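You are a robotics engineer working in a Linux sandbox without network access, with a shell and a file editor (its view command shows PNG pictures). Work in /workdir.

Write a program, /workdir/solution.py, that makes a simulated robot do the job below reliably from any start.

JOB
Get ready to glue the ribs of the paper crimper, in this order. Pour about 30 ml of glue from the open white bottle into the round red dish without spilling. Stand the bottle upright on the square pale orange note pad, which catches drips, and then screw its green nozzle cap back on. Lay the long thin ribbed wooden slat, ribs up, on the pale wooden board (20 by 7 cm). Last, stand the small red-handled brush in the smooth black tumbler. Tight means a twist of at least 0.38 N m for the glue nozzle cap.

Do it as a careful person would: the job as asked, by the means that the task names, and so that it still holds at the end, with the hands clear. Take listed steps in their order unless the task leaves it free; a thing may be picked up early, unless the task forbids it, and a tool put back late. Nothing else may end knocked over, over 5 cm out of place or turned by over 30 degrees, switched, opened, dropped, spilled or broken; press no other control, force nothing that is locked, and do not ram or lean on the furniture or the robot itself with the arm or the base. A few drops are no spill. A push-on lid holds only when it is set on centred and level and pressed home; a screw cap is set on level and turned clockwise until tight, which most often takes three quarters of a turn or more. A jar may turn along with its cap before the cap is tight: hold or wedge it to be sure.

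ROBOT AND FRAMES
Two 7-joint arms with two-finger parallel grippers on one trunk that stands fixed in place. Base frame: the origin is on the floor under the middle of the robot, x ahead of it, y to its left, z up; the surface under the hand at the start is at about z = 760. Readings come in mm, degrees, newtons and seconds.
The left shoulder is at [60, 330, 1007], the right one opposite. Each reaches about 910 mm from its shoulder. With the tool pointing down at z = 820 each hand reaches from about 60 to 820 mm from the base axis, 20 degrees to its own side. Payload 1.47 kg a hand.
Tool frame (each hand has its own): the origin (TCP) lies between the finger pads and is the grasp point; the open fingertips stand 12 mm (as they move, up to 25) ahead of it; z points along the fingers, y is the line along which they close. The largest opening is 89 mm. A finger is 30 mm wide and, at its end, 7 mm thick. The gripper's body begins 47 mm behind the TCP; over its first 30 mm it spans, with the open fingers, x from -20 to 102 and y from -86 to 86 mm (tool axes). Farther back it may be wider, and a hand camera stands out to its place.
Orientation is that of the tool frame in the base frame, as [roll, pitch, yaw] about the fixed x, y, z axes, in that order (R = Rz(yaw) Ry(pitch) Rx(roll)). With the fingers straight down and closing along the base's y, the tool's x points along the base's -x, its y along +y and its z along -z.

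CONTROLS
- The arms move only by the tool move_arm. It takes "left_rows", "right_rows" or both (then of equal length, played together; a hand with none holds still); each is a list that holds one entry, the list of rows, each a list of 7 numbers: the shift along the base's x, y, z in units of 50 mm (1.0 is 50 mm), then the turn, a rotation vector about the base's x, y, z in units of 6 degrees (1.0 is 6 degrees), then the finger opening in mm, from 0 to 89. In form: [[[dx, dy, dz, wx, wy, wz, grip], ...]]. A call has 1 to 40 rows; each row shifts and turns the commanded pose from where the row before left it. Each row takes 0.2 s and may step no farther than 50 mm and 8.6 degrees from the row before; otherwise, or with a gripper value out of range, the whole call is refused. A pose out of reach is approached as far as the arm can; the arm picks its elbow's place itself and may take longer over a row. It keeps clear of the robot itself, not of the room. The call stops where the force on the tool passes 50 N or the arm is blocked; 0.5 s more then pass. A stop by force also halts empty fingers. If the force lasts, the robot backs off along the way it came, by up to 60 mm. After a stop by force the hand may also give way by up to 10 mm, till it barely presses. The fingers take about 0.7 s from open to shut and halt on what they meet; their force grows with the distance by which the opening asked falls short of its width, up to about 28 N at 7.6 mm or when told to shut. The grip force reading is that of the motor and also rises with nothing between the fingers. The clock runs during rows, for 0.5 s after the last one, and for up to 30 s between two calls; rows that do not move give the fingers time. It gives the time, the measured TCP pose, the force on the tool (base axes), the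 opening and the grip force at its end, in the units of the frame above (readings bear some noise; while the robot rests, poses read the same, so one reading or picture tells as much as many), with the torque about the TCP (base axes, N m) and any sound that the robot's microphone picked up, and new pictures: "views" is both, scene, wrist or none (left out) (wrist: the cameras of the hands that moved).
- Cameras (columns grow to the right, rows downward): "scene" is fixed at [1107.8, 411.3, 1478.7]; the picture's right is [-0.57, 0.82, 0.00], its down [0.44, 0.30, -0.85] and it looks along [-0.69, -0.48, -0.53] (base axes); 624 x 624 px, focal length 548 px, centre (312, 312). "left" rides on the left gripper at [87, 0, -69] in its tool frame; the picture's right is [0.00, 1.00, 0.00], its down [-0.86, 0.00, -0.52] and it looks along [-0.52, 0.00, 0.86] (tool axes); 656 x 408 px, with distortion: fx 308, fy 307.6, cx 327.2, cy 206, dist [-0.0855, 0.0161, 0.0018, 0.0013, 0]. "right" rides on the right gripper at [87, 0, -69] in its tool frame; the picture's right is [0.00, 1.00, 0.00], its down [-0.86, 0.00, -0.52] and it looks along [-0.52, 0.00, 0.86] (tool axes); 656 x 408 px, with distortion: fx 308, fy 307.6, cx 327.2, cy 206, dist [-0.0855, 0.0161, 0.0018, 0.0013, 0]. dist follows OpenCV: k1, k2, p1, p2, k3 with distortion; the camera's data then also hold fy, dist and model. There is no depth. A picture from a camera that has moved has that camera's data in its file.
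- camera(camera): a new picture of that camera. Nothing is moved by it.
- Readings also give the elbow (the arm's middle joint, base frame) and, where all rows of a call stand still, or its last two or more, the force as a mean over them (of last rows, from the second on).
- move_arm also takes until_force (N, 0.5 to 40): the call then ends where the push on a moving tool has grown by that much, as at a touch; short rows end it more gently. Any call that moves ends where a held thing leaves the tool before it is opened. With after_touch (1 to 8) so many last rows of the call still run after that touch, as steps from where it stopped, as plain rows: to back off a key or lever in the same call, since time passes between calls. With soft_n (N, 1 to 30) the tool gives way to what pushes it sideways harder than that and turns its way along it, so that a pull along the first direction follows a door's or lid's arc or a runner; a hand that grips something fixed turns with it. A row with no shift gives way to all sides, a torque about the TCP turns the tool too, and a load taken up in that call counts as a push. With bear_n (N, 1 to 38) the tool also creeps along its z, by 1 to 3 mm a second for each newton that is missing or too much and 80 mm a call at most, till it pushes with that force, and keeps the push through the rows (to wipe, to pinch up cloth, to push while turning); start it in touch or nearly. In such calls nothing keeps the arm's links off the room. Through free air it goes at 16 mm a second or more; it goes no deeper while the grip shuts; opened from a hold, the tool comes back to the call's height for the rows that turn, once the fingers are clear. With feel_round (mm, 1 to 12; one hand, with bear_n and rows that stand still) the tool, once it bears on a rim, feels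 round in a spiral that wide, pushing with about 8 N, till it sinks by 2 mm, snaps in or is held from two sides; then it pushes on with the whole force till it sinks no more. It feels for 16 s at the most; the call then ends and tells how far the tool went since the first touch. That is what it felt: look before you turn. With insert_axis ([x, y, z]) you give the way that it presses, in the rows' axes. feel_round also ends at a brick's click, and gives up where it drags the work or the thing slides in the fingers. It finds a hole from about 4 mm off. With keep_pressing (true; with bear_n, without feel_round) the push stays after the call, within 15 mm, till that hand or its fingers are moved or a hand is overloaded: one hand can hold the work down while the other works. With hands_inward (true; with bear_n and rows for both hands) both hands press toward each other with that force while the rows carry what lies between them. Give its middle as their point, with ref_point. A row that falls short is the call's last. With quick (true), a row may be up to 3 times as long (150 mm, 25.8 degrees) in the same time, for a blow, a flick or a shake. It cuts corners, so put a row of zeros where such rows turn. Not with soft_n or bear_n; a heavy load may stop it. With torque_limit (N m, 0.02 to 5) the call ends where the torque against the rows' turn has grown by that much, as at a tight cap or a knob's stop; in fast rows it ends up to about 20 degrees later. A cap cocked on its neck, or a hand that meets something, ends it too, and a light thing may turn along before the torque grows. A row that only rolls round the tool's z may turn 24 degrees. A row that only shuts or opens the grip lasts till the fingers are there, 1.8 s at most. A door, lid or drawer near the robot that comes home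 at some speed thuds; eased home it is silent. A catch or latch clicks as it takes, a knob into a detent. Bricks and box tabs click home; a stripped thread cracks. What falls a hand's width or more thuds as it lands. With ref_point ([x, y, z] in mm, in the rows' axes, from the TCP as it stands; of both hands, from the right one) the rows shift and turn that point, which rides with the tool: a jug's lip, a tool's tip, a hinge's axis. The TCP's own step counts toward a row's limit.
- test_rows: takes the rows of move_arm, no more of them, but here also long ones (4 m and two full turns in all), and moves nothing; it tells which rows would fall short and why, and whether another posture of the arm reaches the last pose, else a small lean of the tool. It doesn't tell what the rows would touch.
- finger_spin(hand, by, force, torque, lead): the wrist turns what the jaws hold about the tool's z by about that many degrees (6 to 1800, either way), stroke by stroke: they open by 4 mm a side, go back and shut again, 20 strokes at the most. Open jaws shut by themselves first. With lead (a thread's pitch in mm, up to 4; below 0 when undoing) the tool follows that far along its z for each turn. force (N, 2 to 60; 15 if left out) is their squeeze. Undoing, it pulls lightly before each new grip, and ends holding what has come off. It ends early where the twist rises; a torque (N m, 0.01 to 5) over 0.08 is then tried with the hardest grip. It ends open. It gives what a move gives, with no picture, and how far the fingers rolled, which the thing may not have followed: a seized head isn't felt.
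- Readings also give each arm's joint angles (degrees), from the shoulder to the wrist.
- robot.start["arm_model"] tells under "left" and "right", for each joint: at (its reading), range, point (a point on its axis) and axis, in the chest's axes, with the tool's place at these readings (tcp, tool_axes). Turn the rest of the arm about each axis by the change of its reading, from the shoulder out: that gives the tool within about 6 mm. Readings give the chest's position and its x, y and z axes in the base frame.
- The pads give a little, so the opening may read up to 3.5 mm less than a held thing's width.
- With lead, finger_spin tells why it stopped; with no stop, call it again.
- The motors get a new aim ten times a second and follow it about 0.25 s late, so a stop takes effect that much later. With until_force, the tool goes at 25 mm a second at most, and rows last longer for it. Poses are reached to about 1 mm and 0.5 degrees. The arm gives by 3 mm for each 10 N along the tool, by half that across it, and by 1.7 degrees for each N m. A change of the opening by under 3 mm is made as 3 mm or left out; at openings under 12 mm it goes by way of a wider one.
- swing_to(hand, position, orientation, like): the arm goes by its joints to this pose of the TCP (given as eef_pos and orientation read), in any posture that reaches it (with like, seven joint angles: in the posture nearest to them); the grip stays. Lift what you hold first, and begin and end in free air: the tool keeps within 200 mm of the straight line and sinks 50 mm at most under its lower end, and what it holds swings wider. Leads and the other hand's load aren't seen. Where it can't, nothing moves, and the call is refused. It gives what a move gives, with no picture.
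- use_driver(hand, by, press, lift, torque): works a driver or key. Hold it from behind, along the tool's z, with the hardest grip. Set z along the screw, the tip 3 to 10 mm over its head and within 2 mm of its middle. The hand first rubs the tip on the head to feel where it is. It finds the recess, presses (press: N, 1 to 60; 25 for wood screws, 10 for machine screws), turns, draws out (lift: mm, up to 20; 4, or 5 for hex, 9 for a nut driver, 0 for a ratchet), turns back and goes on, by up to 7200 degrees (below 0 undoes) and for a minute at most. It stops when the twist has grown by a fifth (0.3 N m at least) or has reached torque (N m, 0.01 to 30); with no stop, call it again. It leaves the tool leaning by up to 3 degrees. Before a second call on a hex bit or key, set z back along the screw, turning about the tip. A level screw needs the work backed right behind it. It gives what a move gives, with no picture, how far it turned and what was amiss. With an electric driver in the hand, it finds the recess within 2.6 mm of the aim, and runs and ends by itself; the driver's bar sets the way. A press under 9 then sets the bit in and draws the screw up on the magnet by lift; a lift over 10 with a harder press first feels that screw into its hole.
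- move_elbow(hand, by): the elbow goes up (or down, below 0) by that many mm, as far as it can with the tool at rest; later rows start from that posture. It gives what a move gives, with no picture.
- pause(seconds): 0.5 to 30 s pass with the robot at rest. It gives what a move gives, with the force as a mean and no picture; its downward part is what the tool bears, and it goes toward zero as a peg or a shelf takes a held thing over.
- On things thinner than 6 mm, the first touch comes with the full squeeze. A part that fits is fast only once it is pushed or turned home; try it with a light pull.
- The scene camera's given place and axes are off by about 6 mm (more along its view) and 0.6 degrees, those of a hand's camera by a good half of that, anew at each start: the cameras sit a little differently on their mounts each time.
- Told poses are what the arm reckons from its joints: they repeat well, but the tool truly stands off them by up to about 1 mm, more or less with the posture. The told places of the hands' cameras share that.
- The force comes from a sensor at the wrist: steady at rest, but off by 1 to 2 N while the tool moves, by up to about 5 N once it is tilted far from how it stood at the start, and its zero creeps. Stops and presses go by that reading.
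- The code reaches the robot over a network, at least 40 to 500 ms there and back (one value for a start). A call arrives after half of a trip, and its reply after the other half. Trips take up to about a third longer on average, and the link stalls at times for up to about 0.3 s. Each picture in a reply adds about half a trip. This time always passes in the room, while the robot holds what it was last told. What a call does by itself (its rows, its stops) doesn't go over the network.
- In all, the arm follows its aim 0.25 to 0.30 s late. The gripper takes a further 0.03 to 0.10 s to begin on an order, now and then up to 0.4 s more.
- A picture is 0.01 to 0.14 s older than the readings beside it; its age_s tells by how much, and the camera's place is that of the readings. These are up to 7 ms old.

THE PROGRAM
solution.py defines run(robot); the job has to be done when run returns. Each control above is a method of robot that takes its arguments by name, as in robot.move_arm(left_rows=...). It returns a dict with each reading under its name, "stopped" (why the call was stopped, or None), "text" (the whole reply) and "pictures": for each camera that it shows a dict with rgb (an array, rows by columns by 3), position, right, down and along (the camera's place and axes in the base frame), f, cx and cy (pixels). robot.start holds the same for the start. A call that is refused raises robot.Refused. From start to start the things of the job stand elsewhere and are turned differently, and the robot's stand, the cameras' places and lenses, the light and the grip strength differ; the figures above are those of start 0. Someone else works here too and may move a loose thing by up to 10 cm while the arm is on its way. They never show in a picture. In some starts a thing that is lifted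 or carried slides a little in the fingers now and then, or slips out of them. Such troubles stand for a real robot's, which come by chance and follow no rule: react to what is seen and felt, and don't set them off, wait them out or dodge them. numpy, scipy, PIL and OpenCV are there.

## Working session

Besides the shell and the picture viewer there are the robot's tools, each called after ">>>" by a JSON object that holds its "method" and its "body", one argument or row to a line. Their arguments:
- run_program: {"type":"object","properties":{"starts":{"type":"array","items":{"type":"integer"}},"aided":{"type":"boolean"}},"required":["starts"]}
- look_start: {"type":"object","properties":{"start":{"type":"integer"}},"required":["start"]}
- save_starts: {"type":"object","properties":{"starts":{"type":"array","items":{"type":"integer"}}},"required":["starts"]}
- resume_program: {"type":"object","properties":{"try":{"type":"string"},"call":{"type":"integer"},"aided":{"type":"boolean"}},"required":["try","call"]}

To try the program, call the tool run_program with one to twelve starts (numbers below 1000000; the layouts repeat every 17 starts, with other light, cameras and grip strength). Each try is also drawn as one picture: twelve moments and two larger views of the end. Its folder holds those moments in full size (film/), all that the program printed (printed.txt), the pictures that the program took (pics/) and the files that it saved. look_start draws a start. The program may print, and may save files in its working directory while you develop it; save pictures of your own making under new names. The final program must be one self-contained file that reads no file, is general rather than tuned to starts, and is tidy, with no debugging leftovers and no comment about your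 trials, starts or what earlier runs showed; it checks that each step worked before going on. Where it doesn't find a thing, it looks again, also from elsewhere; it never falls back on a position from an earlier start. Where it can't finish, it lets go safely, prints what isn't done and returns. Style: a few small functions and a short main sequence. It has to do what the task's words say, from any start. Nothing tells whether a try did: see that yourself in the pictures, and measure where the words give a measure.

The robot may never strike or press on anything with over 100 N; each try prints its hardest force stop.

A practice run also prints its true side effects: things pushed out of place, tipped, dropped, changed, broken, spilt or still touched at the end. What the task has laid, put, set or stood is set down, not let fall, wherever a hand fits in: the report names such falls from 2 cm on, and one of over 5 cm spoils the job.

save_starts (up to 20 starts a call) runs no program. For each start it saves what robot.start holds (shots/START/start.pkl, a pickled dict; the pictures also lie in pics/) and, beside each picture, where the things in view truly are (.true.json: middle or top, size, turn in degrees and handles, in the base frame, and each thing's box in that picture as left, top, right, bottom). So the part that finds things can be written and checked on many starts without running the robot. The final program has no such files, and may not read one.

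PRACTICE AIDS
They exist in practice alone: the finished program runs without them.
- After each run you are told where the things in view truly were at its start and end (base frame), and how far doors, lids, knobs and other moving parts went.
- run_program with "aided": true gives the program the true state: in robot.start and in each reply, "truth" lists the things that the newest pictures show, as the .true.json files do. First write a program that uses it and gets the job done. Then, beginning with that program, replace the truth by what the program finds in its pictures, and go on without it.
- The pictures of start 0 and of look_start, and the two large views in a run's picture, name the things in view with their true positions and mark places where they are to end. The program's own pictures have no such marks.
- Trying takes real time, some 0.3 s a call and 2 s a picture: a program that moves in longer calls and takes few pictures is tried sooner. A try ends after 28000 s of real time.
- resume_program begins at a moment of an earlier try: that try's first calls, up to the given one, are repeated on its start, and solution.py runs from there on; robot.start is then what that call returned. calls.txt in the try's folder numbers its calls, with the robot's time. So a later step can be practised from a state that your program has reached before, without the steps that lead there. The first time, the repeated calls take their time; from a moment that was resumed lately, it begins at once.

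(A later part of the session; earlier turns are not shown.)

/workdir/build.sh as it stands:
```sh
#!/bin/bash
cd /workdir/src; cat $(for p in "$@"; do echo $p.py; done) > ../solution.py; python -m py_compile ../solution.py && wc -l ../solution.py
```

View /workdir/my/m.png

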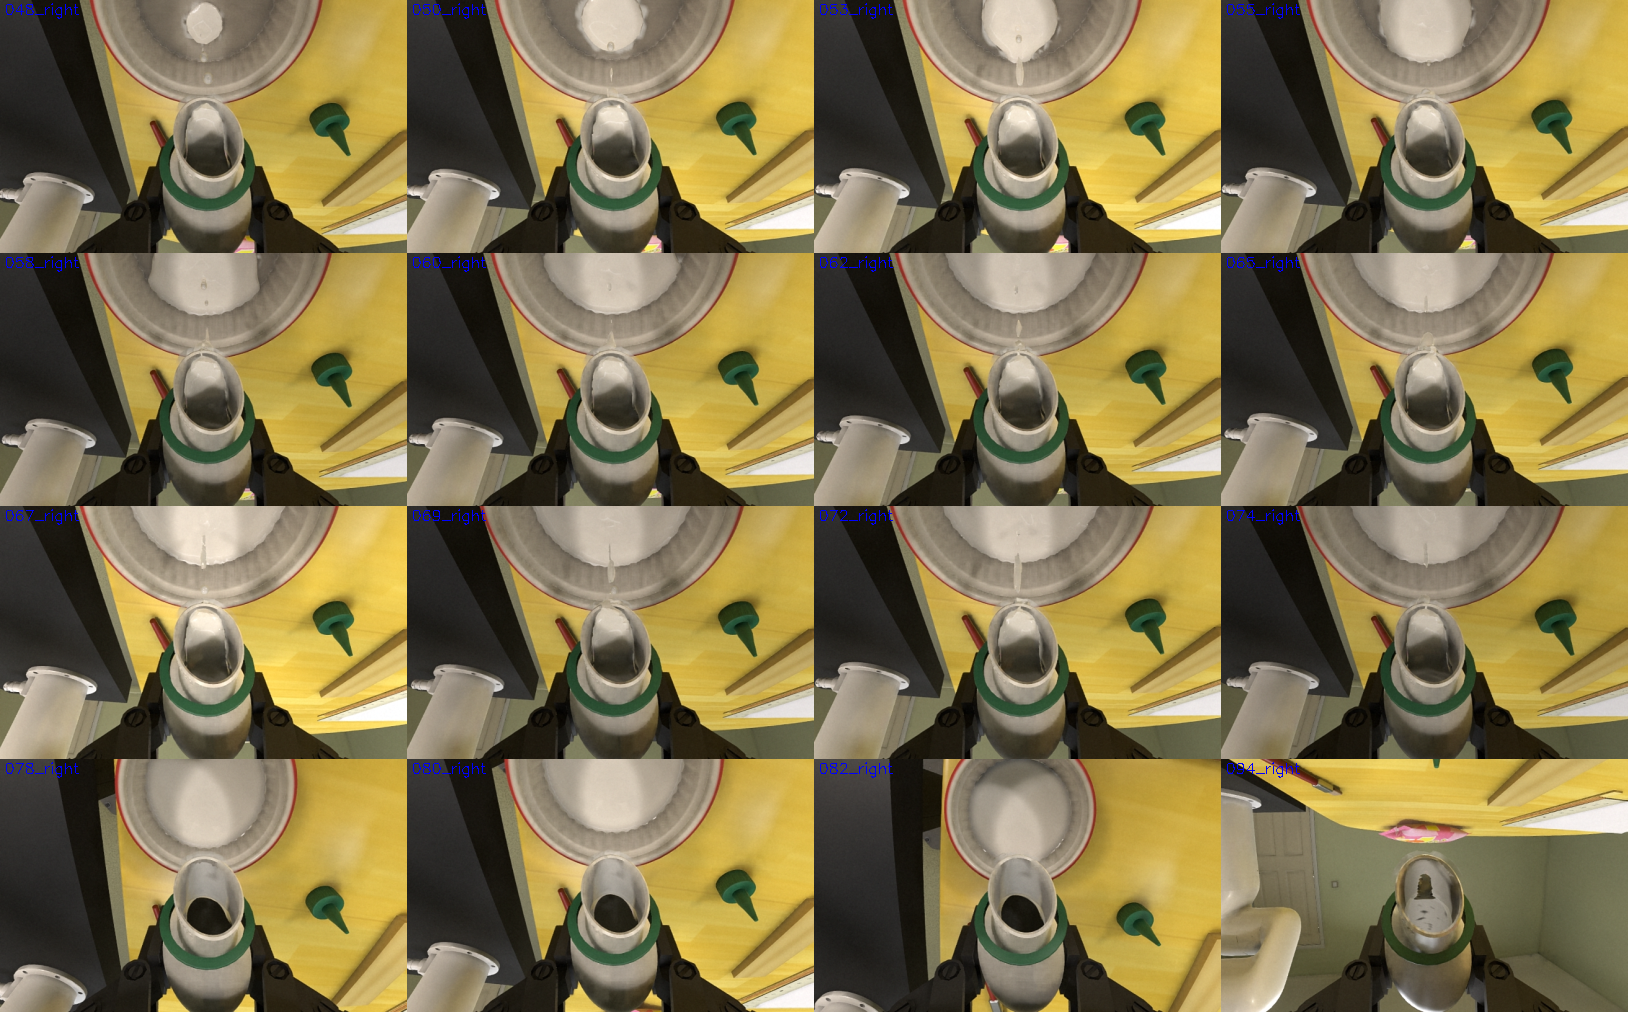

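```bash
cd /workdir && cat b.sh && wc -l src/*.py && cat src/a_geometry.py src/b_planner.py
```

```text
#!/bin/bash
cd /workdir; ./build.sh a_geometry b_planner c_vision d_bot e_routes f_steps "$@"
  106 src/a_geometry.py
  179 src/b_planner.py
  297 src/c_vision.py
  108 src/d_bot.py
   21 src/dev_log.py
  110 src/e_routes.py
  344 src/f_steps.py
   25 src/x3.py
   65 src/z_dev.py
 1255 total
"""Gets ready to glue the crimper's ribs: pours glue, caps the bottle, lays out the slat, stands up the brush.

Lengths are in mm and angles in degrees. A thing's frame has its origin under its middle, x along it and z up.
"""
from collections import namedtuple
from contextlib import suppress

import cv2
import numpy as np
from scipy import ndimage
from scipy.spatial.transform import Rotation

TABLE = 760.0
HOVER = TABLE + 250
HANDS = ("left", "right")
OPEN = 89.0
AHEAD, LEFT, UP = np.eye(3)
RANDOM = np.random.default_rng(0)


class Trouble(Exception):
    """A step did not go as planned and has to be begun again."""


def require(condition, complaint):
    if not condition:
        raise Trouble(complaint)


# ---------------------------------------------------------------- geometry

def column(value):
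    return np.asarray(value, float)[..., None]


def length(vector):
    return np.linalg.norm(vector, axis=-1)


def level(heading):
    """The horizontal unit vector with this heading."""
    angle = np.radians(heading)
    return np.stack([np.cos(angle), np.sin(angle), 0 * angle], -1)


def bearing(vector):
    return np.degrees(np.arctan2(vector[..., 1], vector[..., 0]))


def wrap(angle, period=360):
    return (angle + period / 2) % period - period / 2


def upright(yaw):
    return np.stack([level(yaw), level(yaw + 90), 0 * level(yaw) + UP], -1)


def attitude(heading, pitch):
    """Tool axes that point along heading, pitched down, and close horizontally; the camera is above or ahead."""
    ahead, angle = level(heading), column(np.radians(pitch))
    z = np.cos(angle) * ahead - np.sin(angle) * UP
    x = np.sin(angle) * ahead + np.cos(angle) * UP
    return np.stack([x, np.cross(z, x), z], -1)


def turned(axes, vector):
    return np.einsum("...ij,...j->...i", axes, vector)


def turn_between(first, second):
    return Rotation.from_matrix(second @ np.swapaxes(first, -1, -2)).as_rotvec(degrees=True)


def turn_matrix(vector):
    return Rotation.from_rotvec(vector, degrees=True).as_matrix()


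class Pose(namedtuple("Pose", "position axes")):
    """A place and the axes there, or many of them at once. outer @ inner takes a pose out of the frame of outer."""

    def __matmul__(self, inner):
        return Pose(self.position + turned(self.axes, inner.position), self.axes @ inner.axes)

    def inverse(self):
        axes = np.swapaxes(self.axes, -1, -2)
        return Pose(-turned(axes, self.position), axes)

    def place(self, points):
        return self.position[..., None, :] + points @ np.swapaxes(self.axes, -1, -2)

    def raised(self, height):
        return Pose(self.position + column(height) * UP, self.axes)

    def at(self, z):
        return self.raised(z - self.position[..., 2])

    def back(self, distance):
        return Pose(self.position - distance * self.axes[..., 2], self.axes)

    def facing(self, yaw):
        return Pose(self.position, upright(yaw))

    @property
    def yaw(self):
        return bearing(self.axes[..., 1]) - 90


# ---------------------------------------------------------------- arm model and planning

FINGER_BALLS = [(0, 4, 8, 14), (0, 6, -16, 15)]
LINK_BALLS = [(0, 22, -45, 15), (0, 26, -70, 16)]
BODY_BALLS = [(0, 27, -68, 24), (0, -27, -68, 24), (0, 18, -105, 35), (0, -18, -105, 35), (0, 0, -145, 48),
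              (-38, 0, -90, 20), (-38, 0, -108, 20), (93, 0, -79, 21), (72, 0, -112, 16), (55, 0, -140, 16),
              (0, 0, -190, 43), (0, 0, -228, 42), (0, 0, -265, 42)]
FINGERS = 2 * len(FINGER_BALLS)
LOAD_BALLS = {"bottle": np.array([(0, 0, 26, 29), (0, 0, 66, 29), (0, 0, 111, 16)]), "cap": np.array([(0, 0, 15, 16)]),
              "slat": np.linspace((-135, 0, 2, 11), (135, 0, 2, 11), 10), "brush": np.linspace((-78, 0, 5, 10), (72, 0, 5, 10), 6)}
POSTS = {"bottle": [(29, 90), (15, 158)], "cap": [(15, 46)], "dish": [(45, 46)], "tumbler": [(37, 125)]}
TRUNK = [(-50, 0, 50, 2000), (60, 330, 70, 1000), (60, -330, 70, 1000)]
STRETCH = 647

Route = namedtuple("Route", "take carry leave grasp dislike", defaults=([], [], None, 0))
Route.__doc__ = "Tool poses before, with and after a load, the tool's pose in the load's frame, and an extra cost."
Plan = namedtuple("Plan", "cost hand choice first last")


def other_hand(hand):
    return HANDS[hand == "left"]


def tool_balls(opening):
    """Spheres (x, y, z, radius) that cover the gripper, in the tool frame; the fingers come first."""
    jaws = [(x, side * (y + opening / 2), z, r) for x, y, z, r in FINGER_BALLS + LINK_BALLS for side in (1, -1)]
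    return np.array(jaws + BODY_BALLS)


class Arm:
    """The kinematics of one arm, for many sets of joint angles at once."""

    def __init__(self, start, hand):
        model, chest = start["arm_model"][hand], np.array(start["chest position"])
        self.sign = 1 if hand == "left" else -1
        self.zero, self.limits = np.array(model["at"]), np.array(model["range"])
        self.points, self.axes = np.array(model["point"]) + chest, np.array(model["axis"])
        self.tcp, self.tool = np.array(model["tcp"]) + chest, np.array(model["tool_axes"]).T

    def forward(self, joints):
        """The tool's pose, and a point and the direction of each joint's axis."""
        turn, shift, points, axes = np.tile(np.eye(3), (len(joints), 1, 1)), 0, [], []
        for angle, point, axis in zip((joints - self.zero).T, self.points, self.axes):
            points.append(turn @ point + shift)
            axes.append(turn @ axis)
            turn = turn @ turn_matrix(column(angle) * axis / length(axis))
            shift = points[-1] - turn @ point
        return Pose(turn @ self.tcp + shift, turn @ self.tool), np.stack(points, 1), np.stack(axes, 1)

    def follow(self, joints, goal, steps):
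        """Moves the joints to a pose with the least motion, as the robot does; gives them and the miss."""
        for _ in range(steps):
            tool, points, hinges = self.forward(joints)
            miss = np.hstack([goal.position - tool.position, 150 * np.cross(tool.axes, goal.axes, axis=1).sum(2)])
            rates = np.concatenate([np.cross(hinges, tool.position[:, None] - points), 300 * hinges], 2)
            pull = np.linalg.solve(rates.transpose(0, 2, 1) @ rates + 20 * np.eye(6), miss[..., None])
            step = np.degrees(rates @ pull)[..., 0]
            joints = joints + step / np.maximum(1, abs(step).max(1, keepdims=True) / 40)
        return joints, length(miss) + 1000 * (np.einsum("nij,nij->n", tool.axes, goal.axes) < 2)

    def hull(self, joints, opening):
        """Centres and radii of spheres that cover the gripper and the arm, and the stretch of the arm."""
        tool, points, hinges = self.forward(joints)
        shoulder, elbow, wrist = points[:, 1], points[:, 3], points[:, 5]
        upper, knee, fore, side = (self.sign * hinges[:, i] for i in (2, 3, 4, 5))
        links = [(wrist, 48), (wrist + 65 * side, 46), (wrist + 65 * side + 60 * fore, 42),
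                 (wrist + 40 * side + 120 * fore, 45), (wrist + 180 * fore, 46), (wrist + 240 * fore, 48),
                 (wrist + 300 * fore, 52), (elbow, 55), (elbow + 65 * knee, 50), (shoulder - 200 * upper, 58),
                 (shoulder - 120 * upper, 62)]
        balls = tool_balls(opening)
        centres = np.concatenate([tool.place(balls[:, :3]), np.stack([centre for centre, _ in links], 1)], 1)
        return centres, np.r_[balls[:, 3], [radius for _, radius in links]], length(wrist - shoulder)


def post_gap(centres, posts):
    """The distance of points from upright cylinders (x, y, radius, top)."""
    gap = np.full(centres.shape[:-1], 999.0)
    for x, y, radius, top in posts:
        out, over = np.hypot(centres[..., 0] - x, centres[..., 1] - y) - radius, centres[..., 2] - top
        gap = np.minimum(gap, np.hypot(out.clip(0), over.clip(0)) + np.maximum(out, over).clip(None, 0))
    return gap


def ball_gap(centres, radii, others, other_radii):
    squares = (centres ** 2).sum(-1)[..., None] + (others ** 2).sum(-1)[..., None, :]
    apart = np.sqrt((squares - 2 * centres @ np.swapaxes(others, -1, -2)).clip(0))
    return (apart - radii[:, None] - other_radii).min((-1, -2))


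def lack(margin, wanted):
    """A cost that is 0 with the wanted margin and 1 with none."""
    return (1 - margin / wanted).clip(0) ** 2


class Planner:
    """Searches for the posture and the free choices with which an arm can follow a route and keep clear."""

    def __init__(self, bot, hand, opening=OPEN, handled=None, into=None, room=40, beside=None):
        self.arm, self.now, self.opening, self.clutter = bot.arms[hand], bot.joints(hand), opening, bot.clutter
        self.other, self.room, self.load = bot.hull(other_hand(hand), beside), room, LOAD_BALLS.get(handled)
        self.posts = bot.posts(name for name in POSTS if name not in (handled, into))
        self.touched = bot.posts([into])

    def strain(self, joints, load=None):
        """How badly postures lack room: 0 is ample, from 10 on something touches."""
        centres, radii, stretch = self.arm.hull(joints, self.opening)
        body, body_radii, tool = centres[:, FINGERS:], radii[FINGERS:], slice(0, len(radii) - 11)
        solid = (post_gap(centres, self.posts) - radii).min(1)
        solid = np.minimum(solid, (post_gap(centres[:, :-4], TRUNK) - radii[:-4]).min(1) - 10)
        solid = np.minimum(solid, (body[..., 2] - body_radii).min(1) - TABLE)
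        solid = np.minimum(solid, ball_gap(centres[:, tool], radii[tool], centres[:, -6:], radii[-6:]))
        loose = (self.clutter(centres) - radii).min(1)
        if load is not None:
            solid = np.minimum(solid, (post_gap(load, self.posts) - self.load[:, 3]).min(1))
            loose = np.minimum(loose, (self.clutter(load) - self.load[:, 3]).min(1))
        near = (post_gap(body, self.touched) - body_radii).min(1) + 8
        spare = np.minimum(joints - self.arm.limits[:, 0], self.arm.limits[:, 1] - joints).min(1)
        hard = (lack(solid, 30) + lack(near, 15) + lack(ball_gap(centres, radii, *self.other), self.room)
                + lack(spare - 3, 15) + lack(STRETCH - stretch, 25))
        return 10 * hard + np.minimum(4 * lack(loose, 25), 8 - loose.clip(None, 0) / 50)

    def swing(self, joints, goal):
        """The cost of swinging to a pose in the postures nearest to these, and the joints there."""
        joints, miss = self.arm.follow(joints, goal, 22)
        joints = wrap(joints - self.arm.limits.mean(1)) + self.arm.limits.mean(1)
        cost = np.where(miss < 1, self.strain(joints), 99)
        for share in np.linspace(0.15, 0.85, 6):
            alive = cost < 10
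            between = self.now + share * (joints[alive] - self.now)
            cost[alive] = np.maximum(cost[alive], self.strain(between).clip(0, 20) / 4)
        return cost, joints

    def play(self, route, joints, swing):
        """The cost of each variant of a route, and the joints at its beginning and end."""
        def spread(pose):
            return Pose(np.broadcast_to(pose.position, (len(joints), 3)), np.broadcast_to(pose.axes, (len(joints), 3, 3)))

        poses = [spread(pose) for pose in route.take + route.carry + route.leave]
        cost, first = self.swing(joints, poses[0]) if swing else (np.zeros(len(joints)), joints)
        joints, here = first.copy(), self.arm.forward(first)[0]
        for leg, goal in enumerate(poses):
            shift, turn = goal.position - here.position, turn_between(here.axes, goal.axes)
            steps = 0 if swing and not leg else int(max(length(shift).max() / 70, length(turn).max() / 15)) + 1
            for share in np.linspace(0, 1, steps + 1)[1:]:
                i = np.flatnonzero(cost < 10)
                if not len(i):
                    break
                tool = Pose(here.position + share * shift, turn_matrix(share * turn) @ here.axes)
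                after, miss = self.arm.follow(joints[i], Pose(tool.position[i], tool.axes[i]), 3)
                loaded = 0 <= leg - len(route.take) < len(route.carry)
                load = (tool @ route.grasp.inverse()).place(self.load[:, :3])[i] if loaded else None
                haste = abs(after - joints[i]).max(1) / (8 + (length(shift[i]) / 5 + length(turn[i])) / steps)
                cost[i] = np.maximum(cost[i], self.strain(after, load) + (miss / 2) ** 2 + 3 * (haste - 1).clip(0) ** 2)
                joints[i] = after
            here = goal
        return np.where(cost < 10, cost + abs(first - self.now).sum(1) / 1000 + route.dislike, np.inf), first, joints

    def search(self, route, options, swing, count):
        """Tries choices at random, then varies the best of them; gives those that work, the best first."""
        choice = {name: RANDOM.choice(values, count) for name, values in options.items()}
        seeds = RANDOM.uniform(*self.arm.limits.T, (count, 7)) * [0.7, 0.5, 0.7, 1, 1, 1, 1]
        seeds[:count // 8 if swing else count] = self.now
        found = []
        for _ in range(3 if swing else 1):
            cost, first, last = self.play(route(**choice), seeds, swing)
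            found += [(cost[i], {name: values[i] for name, values in choice.items()}, first[i], last[i])
                      for i in np.argsort(cost)[:12] if cost[i] < np.inf]
            found.sort(key=lambda entry: entry[0])
            if found and found[0][0] < 0.6:
                break
            if found:
                count, parents = 300, [found[i] for i in RANDOM.integers(min(len(found), 12), size=300)]
                seeds = np.array([parent[2] for parent in parents]) + RANDOM.normal(0, 12, (count, 7))
            choice = {name: RANDOM.choice(values, count) for name, values in options.items()}
            for name in choice if found else ():
                choice[name] = np.where(RANDOM.random(count) < 0.3, choice[name], [parent[1][name] for parent in parents])
        return found
```

```bash
cd /workdir && cat src/c_vision.py src/d_bot.py
```

```text
# ---------------------------------------------------------------- seeing

FEATURES = ("green", "red", "black", "white", "orange", "pale", "brown")
MARGIN = 30
AREA = ((210, 830), (-470, 470))


def ramp(value, start, end):
    return ((value - start) / (end - start)).clip(0, 1)


def tones(rgb, blur):
    """Brightness, redness and blueness on a log scale, so that their contrasts do not depend on the light."""
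    r, g, b = cv2.split(np.log(cv2.GaussianBlur(rgb, (0, 0), blur) + 12))
    return (r + g + b) / 3, r - g, b - g


def features(rgb, blur):
    """For each of the FEATURES a picture in which 1 is a clear contrast, and one of where the colour fits."""
    light, red, blue = tones(rgb, blur)
    return [(2.5 * ramp(red, 0.1, -0.4) * ramp(blue, 0.1, -0.1) * ramp(light, 2.9, 3.2), 1),
            (2.5 * ramp(red, 0.15, 0.7), 1),
            (3 * ramp(light, 5.0, 3.2) * ramp(abs(red), 0.5, 0.25), 1),
            (7 * blue, ramp(blue, -0.65, -0.5) * ramp(abs(red), 0.3, 0.2)),
            (7 * (light + blue), ramp(abs(red - 0.26), 0.16, 0.1) * ramp(abs(blue + 0.42), 0.25, 0.15) * ramp(light, 4.2, 4.6)),
            (7 * (light + blue), ramp(abs(red - 0.11), 0.14, 0.1) * ramp(abs(blue + 0.45), 0.25, 0.15) * ramp(light, 4.2, 4.6)),
            (12 * red - 3 * light, ramp(abs(red - 0.22), 0.17, 0.1) * ramp(abs(blue + 0.58), 0.3, 0.18) * ramp(light, 4.2, 4.5))]


def fingertip(opening):
    return 25.5 - 13.5 * (opening / OPEN) ** 2.5


class View:
    """An undistorted picture and its camera. What the fingers hide, and all beyond the frame, reads as NaN."""

    def __init__(self, picture, position, tool=None, opening=OPEN):
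        height, width = picture["rgb"].shape[:2]
        lens = np.array([[picture["f"], 0, picture["cx"]], [0, picture.get("fy", picture["f"]), picture["cy"]], [0, 0, 1]])
        wider = lens + [[0, 0, MARGIN], [0, 0, MARGIN], [0, 0, 0]]
        maps = cv2.initUndistortRectifyMap(lens, np.array(picture.get("dist", [0.0] * 5)), None, wider,
                                           (width + 2 * MARGIN, height + 2 * MARGIN), cv2.CV_32FC1)
        self.rgb = cv2.remap(picture["rgb"].astype(np.float32), *maps, cv2.INTER_LINEAR, borderMode=cv2.BORDER_REPLICATE)
        self.position, self.focal = np.array(position), picture["f"]
        self.matrix = wider @ np.array([picture[axis] for axis in ("right", "down", "along")])
        hidden = ((maps[0] < 0) | (maps[0] > width - 1) | (maps[1] < 0) | (maps[1] > height - 1)).astype(np.uint8)
        for side in (1, -1) if tool else ():
            tip = fingertip(opening) + 1
            corners = np.array([(x, side * (opening / 2 + y), tip + z) for x in (-16, 16)
                                for y, z in ((0, 0), (9, 0), (0, -70), (17, -33), (60, -80))])
            outline = self.project(tool.place(corners))
            cv2.fillConvexPoly(hidden, cv2.convexHull(outline.astype(np.int32)), 1)
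        hidden[[0, -1]] = 1
        self.veil, self.stacks = np.where(hidden, np.nan, 0).astype(np.float32), {}

    def project(self, points):
        rays = (points - self.position) @ self.matrix.T
        return (rays[..., :2] / rays[..., 2:].clip(1e-3)).clip(-5000, 5000).astype(np.float32)

    def read(self, image, points):
        """What an image of this view shows at the points (rows by columns by 3)."""
        return cv2.remap(image + self.veil, self.project(points), None, cv2.INTER_LINEAR, borderValue=np.nan)

    def contrasts(self, model, positions, axes, spread):
        """For each pose and edge of a model, from -1 to 1, how clearly the edge shows; NaN where it is hidden."""
        blur = 0.7 if spread < 2.5 else 1.8
        if blur not in self.stacks:
            layers = [(image + self.veil, np.broadcast_to(np.float32(fits), image.shape)) for image, fits in features(self.rgb, blur)]
            self.stacks[blur] = [np.vstack(images) for images in zip(*layers)]
        eyes = turned(np.swapaxes(axes, -1, -2), self.position - positions)
        front, back = (eyes @ normal.T > (model.point * normal).sum(1) for normal in (model.front, model.back))
        shown = np.flatnonzero((front != back).any(0))
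        if not len(shown):
            return np.zeros((len(positions), 0))
        part, rows = Model(*(field[shown] for field in model)), len(self.veil)
        cameras = np.concatenate([self.matrix @ axes, ((positions - self.position) @ self.matrix.T)[..., None]], 2)

        def read(stack, offset):
            points = np.c_[part.point + column(offset) * part.outward, np.ones(len(shown))].astype(np.float32)
            u, v, depth = (cameras[:, i].astype(np.float32) @ points.T for i in range(3))
            depth = depth.clip(1e-3)
            v = (v / depth).clip(0, rows - 1) + np.float32(part.feature * rows)
            return cv2.remap(self.stacks[blur][stack], (u / depth).clip(-2, 5000), v, cv2.INTER_LINEAR, borderValue=np.nan)

        inward, outward = np.minimum(part.room, spread + 1.2 * length(eyes).mean() / self.focal).T
        contrast = np.tanh(read(0, -inward) - read(0, outward))
        return np.where((front != back)[:, shown], np.minimum(contrast, 1.2 * read(1, -inward) - 0.2), np.nan)


# ---------------------------------------------------------------- models

Model = namedtuple("Model", "point outward front back room feature")
Model.__doc__ = """Points on edges. One shows where just one of its two faces (front, back: their normals) is
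turned to the camera. Its feature is then higher inside than outside, within the room that it has on either side."""


def edges(feature, point, outward, front=UP, back=0 * UP, room=(9, 9)):
    point = np.reshape(point, (-1, 3)).astype(float)
    vectors = [np.broadcast_to(vector, point.shape) for vector in (outward, front, back)]
    return Model(point, *vectors, np.tile(room, (len(point), 1)), np.full(len(point), FEATURES.index(feature)))


def join(*models):
    return Model(*(np.concatenate(parts) for parts in zip(*models)))


def line(feature, start, end, count, outward, **how):
    return edges(feature, np.linspace(start, end, count), outward, **how)


def oval(reach, z, count=24, offset=0):
    """Points round an ellipse with these half axes, and its normals."""
    around = level((np.arange(count) + offset) * 360 / count)
    a, b = np.broadcast_to(reach, 2)
    normals = around * [b, a, 0]
    return around * [a, b, 0] + z * UP, normals / column(length(normals))


def box(a, b, z):
    """Points round a rectangle with these half sides, and its normals."""
    sides = [(level(turn), level(turn + 90), *((a, b) if turn % 180 == 0 else (b, a))) for turn in (0, 90, 180, 270)]
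    places = [(far * normal + along * across + z * UP, normal) for normal, across, far, half in sides
              for along in np.linspace(3 - half, half - 3, int(half / 12) + 4)]
    return tuple(np.array(places).transpose(1, 0, 2))


def crease(feature, section, below, above, **how):
    """The outline where two faces meet all round; below and above are the elevations of their normals."""
    points, normals = section
    front, back = (np.cos(angle) * normals + np.sin(angle) * UP for angle in np.radians([below, above]))
    return edges(feature, points, normals, front, back, **how)


def flanks(feature, reaches, heights, **how):
    """The outline at the sides of a round body whose half axes change evenly between two heights."""
    parts = []
    for share in np.linspace(0.2, 0.8, 2 + int(np.ptp(heights) / 30)):
        reach, z = (np.multiply(pair[0], 1 - share) + np.multiply(pair[1], share) for pair in (reaches, heights))
        slope = (np.mean(reaches[0]) - np.mean(reaches[1])) / np.ptp(heights)
        parts.append(edges(feature, *oval(reach, z), *(oval(reach, z, offset=half)[1] + slope * UP for half in (-0.5, 0.5)), **how))
    return join(*parts)


def drum(feature, radius, low, high, **how):
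    return join(crease(feature, oval(radius, low), -90, 0, **how), crease(feature, oval(radius, high), 0, 90, **how),
                flanks(feature, (radius, radius), (low, high), **how))


def mirrored(feature, start, end, count, outward=(0, 1, 0), **how):
    """A straight edge and its mirror image at the other side of y = 0."""
    return join(*(line(feature, flip * start, flip * end, count, flip * outward, **how) for flip in np.array([[1, 1, 1], [1, -1, 1]])))


def band(feature, reach, low, high):
    return join(*(edges(feature, oval(reach, z)[0], way * UP, oval(reach, z)[1] - 0.3 * UP, room=(6, 9)) for z, way in ((low, -1), (high, 1))))


def hoop(feature, outer, inner, low, high):
    """A flat ring round a neck that hides its far part."""
    points, normals = oval(outer, (low + high) / 2)
    how = {"front": normals + UP, "room": ((outer - inner) / 2, 9)}
    rise = (high - low) / 2 * UP
    return join(edges(feature, points - rise / 2, normals - 0.3 * UP, **how), edges(feature, points * [inner / outer, inner / outer, 1] + rise / 2, 0.3 * UP - normals, **how))


BODY = (29, 20)
RING = hoop("green", 15.2, 11.5, 108, 110.5)
MODELS = {
    "bottle": join(RING, band("green", BODY, 54, 69), crease("white", oval(BODY, 2), -90, 0), crease("white", oval(BODY, 77), 0, 20),
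                   flanks("white", (BODY, BODY), (0, 53)), flanks("white", (BODY, (17.5, 12)), (74, 106))),
    "cap": join(drum("green", 14.5, 0, 15.5), flanks("green", (3.8, 1.3), (26, 46), room=(2, 9))),
    "dish": join(crease("red", oval(42, 1), -90, 0), flanks("red", (41, 45.5), (0, 46)), edges("white", *oval(42.5, 46.5)),
                 edges("red", *oval(45.5, 46), room=(1.5, 9))),
    "pad": edges("orange", *box(38, 38, 10)),
    "tumbler": join(crease("black", oval(36.3, 125, 36), 0, 90), flanks("black", (34, 36.3), (50, 125))),
    "board": edges("pale", *box(100, 30, 12)),
    "slat": join(mirrored("brown", (-120, 7.8, 4), (120, 7.8, 4), 16, room=(1.5, 9)),
                 mirrored("brown", (-112, 1.5, 4), (112, 1.5, 4), 8, room=(1.5, 1.7)),
                 mirrored("brown", (-105, 4.8, 4), (105, 4.8, 4), 10, (0, -1, 0), room=(1.5, 1.7)),
                 *(line("brown", (end * 124, -6.3, 4), (end * 124, 6.3, 4), 3, (end, 0, 0)) for end in (1, -1))),
    "brush": join(mirrored("red", (-78, 2.9, 4), (-40, 4.8, 5), 4, room=(3, 9)), mirrored("red", (-28, 5, 5), (28, 4.3, 5), 5, room=(3, 9)),
                  *(line("red", (x, -1.5, 6), (x, 1.5, 6), 3, (np.sign(x), 0, 0)) for x in (-82, 33)),
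                  *(line("white", (x, -4, 8), (x, 4, 8), 3, (np.sign(x - 47), 0, 0)) for x in (33, 61))),
}
YAWS = {"bottle": (180, 45), "pad": (90, 10), "board": (180, 6), "slat": (180, 4), "brush": (360, 8)}
RIM = join(edges("white", *oval(42.5, 46.5, 72), room=(1.5, 1.5)), edges("red", *oval(45.5, 46, 72), room=(1.2, 9)))
FINGER_MODEL = join(*(mirrored("black", start, end, 8, outward, front=[1, 0, 0], room=(2, 9)) for start, end, outward in (
    ((15, 45.5, 9.7), (15, 50.5, 9.7), (0.7, 0, 0.7)), ((12.5, 44.4, 9.7), (-11.5, 44.4, 9.7), (0, -0.7, 0.7)),
    ((-14.6, 44.4, 7), (-14.6, 44.4, -17), (-0.7, -0.7, 0)), ((15, 51.4, 8), (15, 51.4, -5), (0.7, 0.7, 0)))))


# ---------------------------------------------------------------- fitting

Fit = namedtuple("Fit", "pose score count")
DOUBT = 20


def match(views, model, positions, axes, spread):
    """How well a model shows at each of these poses (1 is perfect, 0 not at all), and by how many points."""
    total, count = np.zeros(len(positions)), np.zeros(len(positions))
    for view in views:
        off_centre = abs(view.project(positions) - np.divide(view.veil.shape[::-1], 2))
        near = np.flatnonzero((off_centre < (450, 320)).all(1) | (len(positions) < 999))
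        for i in np.array_split(near, len(near) // 2000 + 1) if len(near) else ():
            contrasts = view.contrasts(model, positions[i], axes[i], spread)
            total[i] += np.nansum(contrasts, 1)
            count[i] += np.isfinite(contrasts).sum(1)
    return total / (count + DOUBT), count


def refine(views, model, pose, reach, rounds=9, count=160):
    """The best pose near this one; reach is how far to look, in shifts along and turns about the model's axes."""
    def poses(steps):
        return pose @ Pose(steps[:, :3], turn_matrix(steps[:, 3:]))

    reach, cloud = np.array(reach, float), RANDOM.normal(0, 0.5, (5 * count, 6))
    for spread in np.geomspace(np.clip(reach[:3].max() / 2, 1, 4), 0.3, rounds):
        score = match(views, model, *poses(cloud * reach), spread)[0] - 0.01 * (cloud ** 2).sum(1)
        best = cloud[np.argsort(-score)[:12]]
        cloud = best[RANDOM.integers(6, size=count)] + RANDOM.normal(0, 0.2, (count, 12)) @ (best - best.mean(0))
        cloud += RANDOM.normal(0, 0.01, cloud.shape)
    positions, axes = poses(best[:5].mean(0, keepdims=True) * reach)
    return Fit(Pose(positions[0], axes[0]), *(value[0] for value in match(views, model, positions, axes, 0.8)))


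def polish(views, model, pose, turn):
    """Cameras disagree by a few mm, so each view gets a fit of its own, and these are pooled."""
    fits = [refine([view], model, pose, (4, 4, 0, 0, 0, turn), 6) for view in views]
    evidence = np.array([fit.score * (fit.count + DOUBT) for fit in fits])
    weights, count = evidence.clip(0.01) ** 2, sum(fit.count for fit in fits)
    position = np.average([fit.pose.position for fit in fits], 0, weights)
    axes = Rotation.from_matrix([fit.pose.axes for fit in fits]).mean(weights).as_matrix()
    return Fit(Pose(position, axes), evidence.sum() / (count + DOUBT), count)


def find(views, name, area=AREA, z=TABLE):
    """The best fit of a thing that stands or lies in its usual way within an area."""
    model, (period, step) = MODELS[name], YAWS.get(name, (0, 0))
    bold = Model(*(field[model.room[:, 1] > 4] for field in model))
    grids = np.meshgrid(np.arange(*area[0], 7.0), np.arange(*area[1], 7.0), [z], np.arange(0, period, step) if step else [0])
    guesses = np.stack(grids, -1).reshape(-1, 4)
    for part, spread, keep in ((Model(*(field[::3] for field in bold)), 4, 6000), (bold, 4, 1000), (model, 2, 1000)):
        guesses = guesses + RANDOM.uniform(-0.5, 0.5, guesses.shape) * [7, 7, 0, step]
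        score = match(views, part, guesses[:, :3], upright(guesses[:, 3]), spread)[0]
        best = guesses[np.argsort(-score)[:min(keep, len(score) // 10)]]
        guesses = np.repeat(best, 8, 0)
    fits = []
    while len(best) and len(fits) < 4:
        fit = refine(views, model, Pose(best[0, :3], upright(best[0, 3])), (np.ptp(model.point[:, 0]) / 8 + 4, 8, 0, 0, 0, step))
        fits.append(polish(views, model, fit.pose, step / 3) if len(views) > 1 else fit)
        same = (abs((best[:, :3] - fit.pose.position) @ fit.pose.axes) < model.point.max(0) + 5).all(1)
        best = best[1:][~(same & (level(best[:, 3]) @ fit.pose.axes[:, 0] > 0.9 if period > 180 else same))[1:]]
    return max(fits, key=lambda fit: fit.score)


DISH_RADIUS, DISH_FLOOR, PUDDLE_DEPTH = 38.0, 9.3, 5.0


def glue_amount(view, dish):
    """The ml of glue in the dish, by its bright edge, which first spreads over the floor and then climbs the wall."""
    way = np.arange(6, DISH_RADIUS + 16, 0.2)
    radius, depth = np.minimum(way, DISH_RADIUS), PUDDLE_DEPTH + (way - DISH_RADIUS).clip(0)
    around = level(bearing(dish.position - view.position) + np.r_[-50:-13, 14:51])
    shore = dish.position + column(DISH_FLOOR + depth) * UP + radius[:, None] * around[:, None]
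    light = view.read(tones(view.rgb, 0.7)[0], shore)
    drop = np.nan_to_num(light[:, :-10] - light[:, 10:])
    edge, strength = np.argmax(drop, 1) + 5, drop.max(1)
    return np.median(np.where(strength > 0.1, np.pi * radius[edge] ** 2 * depth[edge] / 1000, 0))


# ---------------------------------------------------------------- other things on the table

CELL, CORNER, CELLS = 7.0, np.array([120.0, -700.0, TABLE]), (120, 200, 30)


def clutter_distance(views, posts):
    """A function that gives the distance of points from things that stand up from the table, save the posts.

    A place is taken if no view sees bare table through it, and two see something where another sees table."""
    places = CORNER + CELL * np.stack(np.indices(CELLS), -1)
    strange = []
    for view in views:
        light, red, blue = tones(view.rgb, 1.2)
        wood, glare = (abs(red - 0.16) < 0.19) & (blue < -0.2) & (light > 4.0), (light > 5.35) & (abs(red) < 0.15)
        strange.append(np.float32(~wood & ~glare))
    bare = ndimage.binary_erosion(np.any([view.read(image, places[:, :, 0]) == 0 for view, image in zip(views, strange)], 0))
    taken = np.zeros(CELLS, bool)
    for k in range(3, 22):
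        seen = np.array([view.read(image, places[:, :, k]) for view, image in zip(views, strange)])
        grounds = [view.position + (places[:, :, k] - view.position) / (1 - k * CELL / (view.position[2] - TABLE)) for view in views]
        behind = np.array([ndimage.map_coordinates(bare, ((ground - CORNER) / CELL)[..., :2].transpose(2, 0, 1), order=0) for ground in grounds])
        possible = ~(seen < 0.5).any(0) & (seen > 0.5).any(0) & (post_gap(places[:, :, 0], posts) > 25)
        sure = ndimage.binary_opening(possible & (((seen > 0.5) & behind).sum(0) >= 2), np.ones((2, 2)))
        taken[:, :, :k + 1] |= ndimage.binary_dilation(sure, np.ones((3, 3)), 16, possible)[..., None]
    field = CELL * (ndimage.distance_transform_edt(~taken) - 0.5) if taken.any() else np.full(CELLS, 999.0)
    return lambda points: ndimage.map_coordinates(field, np.moveaxis((points - CORNER) / CELL, -1, 0), order=1, cval=999.0)


# ---------------------------------------------------------------- driving the robot

Held = namedtuple("Held", "hand grasp")


class Things(dict):
    def __missing__(self, name):
        raise Trouble(f"the {name} was not found")


class Bot:
    """The robot with its newest readings, and what it knows of the things and of the job."""

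    def __init__(self, robot):
        self.robot, self.reading = robot, dict(robot.start)
        self.arms = {hand: Arm(robot.start, hand) for hand in HANDS}
        self.grip, self.mounts = {hand: OPEN for hand in HANDS}, {hand: [] for hand in HANDS}
        self.things, self.held, self.glue = Things(), {}, 0.0
        self.clutter = lambda points: np.full(points.shape[:-1], 999.0)

    def call(self, control, **arguments):
        try:
            self.reading.update(getattr(self.robot, control)(**arguments))
        except self.robot.Refused as refusal:
            raise Trouble(f"{control} was refused: {refusal}") from refusal

    def pose(self, hand):
        axes = Rotation.from_euler("xyz", self.reading[hand + "_orientation"], degrees=True).as_matrix()
        return Pose(np.array(self.reading[hand + "_eef_pos"], float), axes)

    def joints(self, hand):
        return np.array(self.reading[hand + "_joint angles"], float)

    def width(self, hand):
        return self.reading[hand + "_width"]

    def load(self, hand):
        return next((name for name, held in self.held.items() if held.hand == hand), None)

    def where(self, name):
        if name not in self.held:
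            return self.things[name]
        return self.pose(self.held[name].hand) @ self.held[name].grasp.inverse()

    def posts(self, names):
        standing = [(self.things[name].position, POSTS[name]) for name in names if name in self.things and name not in self.held]
        return [(x, y, radius, z + height) for (x, y, z), posts in standing for radius, height in posts]

    def hull(self, hand, joints=None):
        """Centres and radii of spheres that cover an arm and its load."""
        joints, name = self.joints(hand) if joints is None else joints, self.load(hand)
        (centres,), radii, _ = self.arms[hand].hull(joints[None], self.width(hand))
        if name is None:
            return centres, radii
        return np.r_[centres, self.where(name).place(LOAD_BALLS[name][:, :3])], np.r_[radii, LOAD_BALLS[name][:, 3]]

    def move(self, hand, *poses, step=40, turn=8, **options):
        """Moves along straight legs and tells whether it was stopped. Without options, not arriving is trouble."""
        rows = []
        for start, end in zip((self.pose(hand),) + poses, poses):
            shift, spin = end.position - start.position, turn_between(start.axes, end.axes)
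            count = int(max(length(shift) / step, length(spin) / turn)) + 1
            rows += [[*(shift / count / 50).tolist(), *(spin / count / 6).tolist(), float(self.grip[hand])]] * count
        for first in range(0, len(rows), 40):
            self.call("move_arm", **{hand + "_rows": [rows[first:first + 40]]}, **options)
            if self.reading["stopped"]:
                break
        miss = poses[-1].inverse() @ self.pose(hand)
        arrived = length(miss.position) < 8 and length(turn_between(np.eye(3), miss.axes)) < 4
        require(options or arrived, f"the {hand} hand did not arrive: {self.reading['stopped']}")
        return bool(self.reading["stopped"])

    def jaws(self, hand, opening):
        self.grip[hand] = opening
        self.call("move_arm", **{hand + "_rows": [[[0, 0, 0, 0, 0, 0, float(opening)]]]})

    def view(self, hand):
        """A new picture. The first ones also tell, by the open fingers in them, where the camera truly sits."""
        self.call("camera", camera=hand)
        picture, tool = self.reading["pictures"][hand], self.pose(hand)
        if len(self.mounts[hand]) < 3:
            told = View(picture, picture["position"])
            fingers = refine([told], FINGER_MODEL, tool, (6, 6, 6, 0, 0, 0), 12).pose
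            self.mounts[hand].append((told.position - fingers.position) @ tool.axes)
        return View(picture, tool.position + tool.axes @ np.median(self.mounts[hand], 0), tool, self.width(hand))

    def plans(self, hands, route, options, swing=True, count=600, **how):
        """The ways to follow a route with one of these hands, the best first."""
        found = [Plan(cost, hand, *rest) for hand in hands for cost, *rest in Planner(self, hand, **how).search(route, options, swing, count)]
        require(found, "no way was found that is in reach and clear")
        return sorted(found, key=lambda plan: plan.cost)

    def begin(self, route, plans):
        """Swings to the beginning of a route by the first of the plans that the robot accepts, and gives that plan."""
        for plan in plans[:8]:
            start = route(**plan.choice).take[0]
            angles = Rotation.from_matrix(start.axes).as_euler("xyz", degrees=True)
            with suppress(Trouble):
                self.call("swing_to", hand=plan.hand, position=start.position.tolist(), orientation=angles.tolist(),
                          like=plan.first.tolist())
                require(length(self.pose(plan.hand).position - start.position) < 10, "the swing was cut short")
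                return plan
        raise Trouble("the arm cannot swing there")

    def swing(self, hands, route, options, **how):
        return self.begin(route, self.plans(hands, route, options, **how))
```

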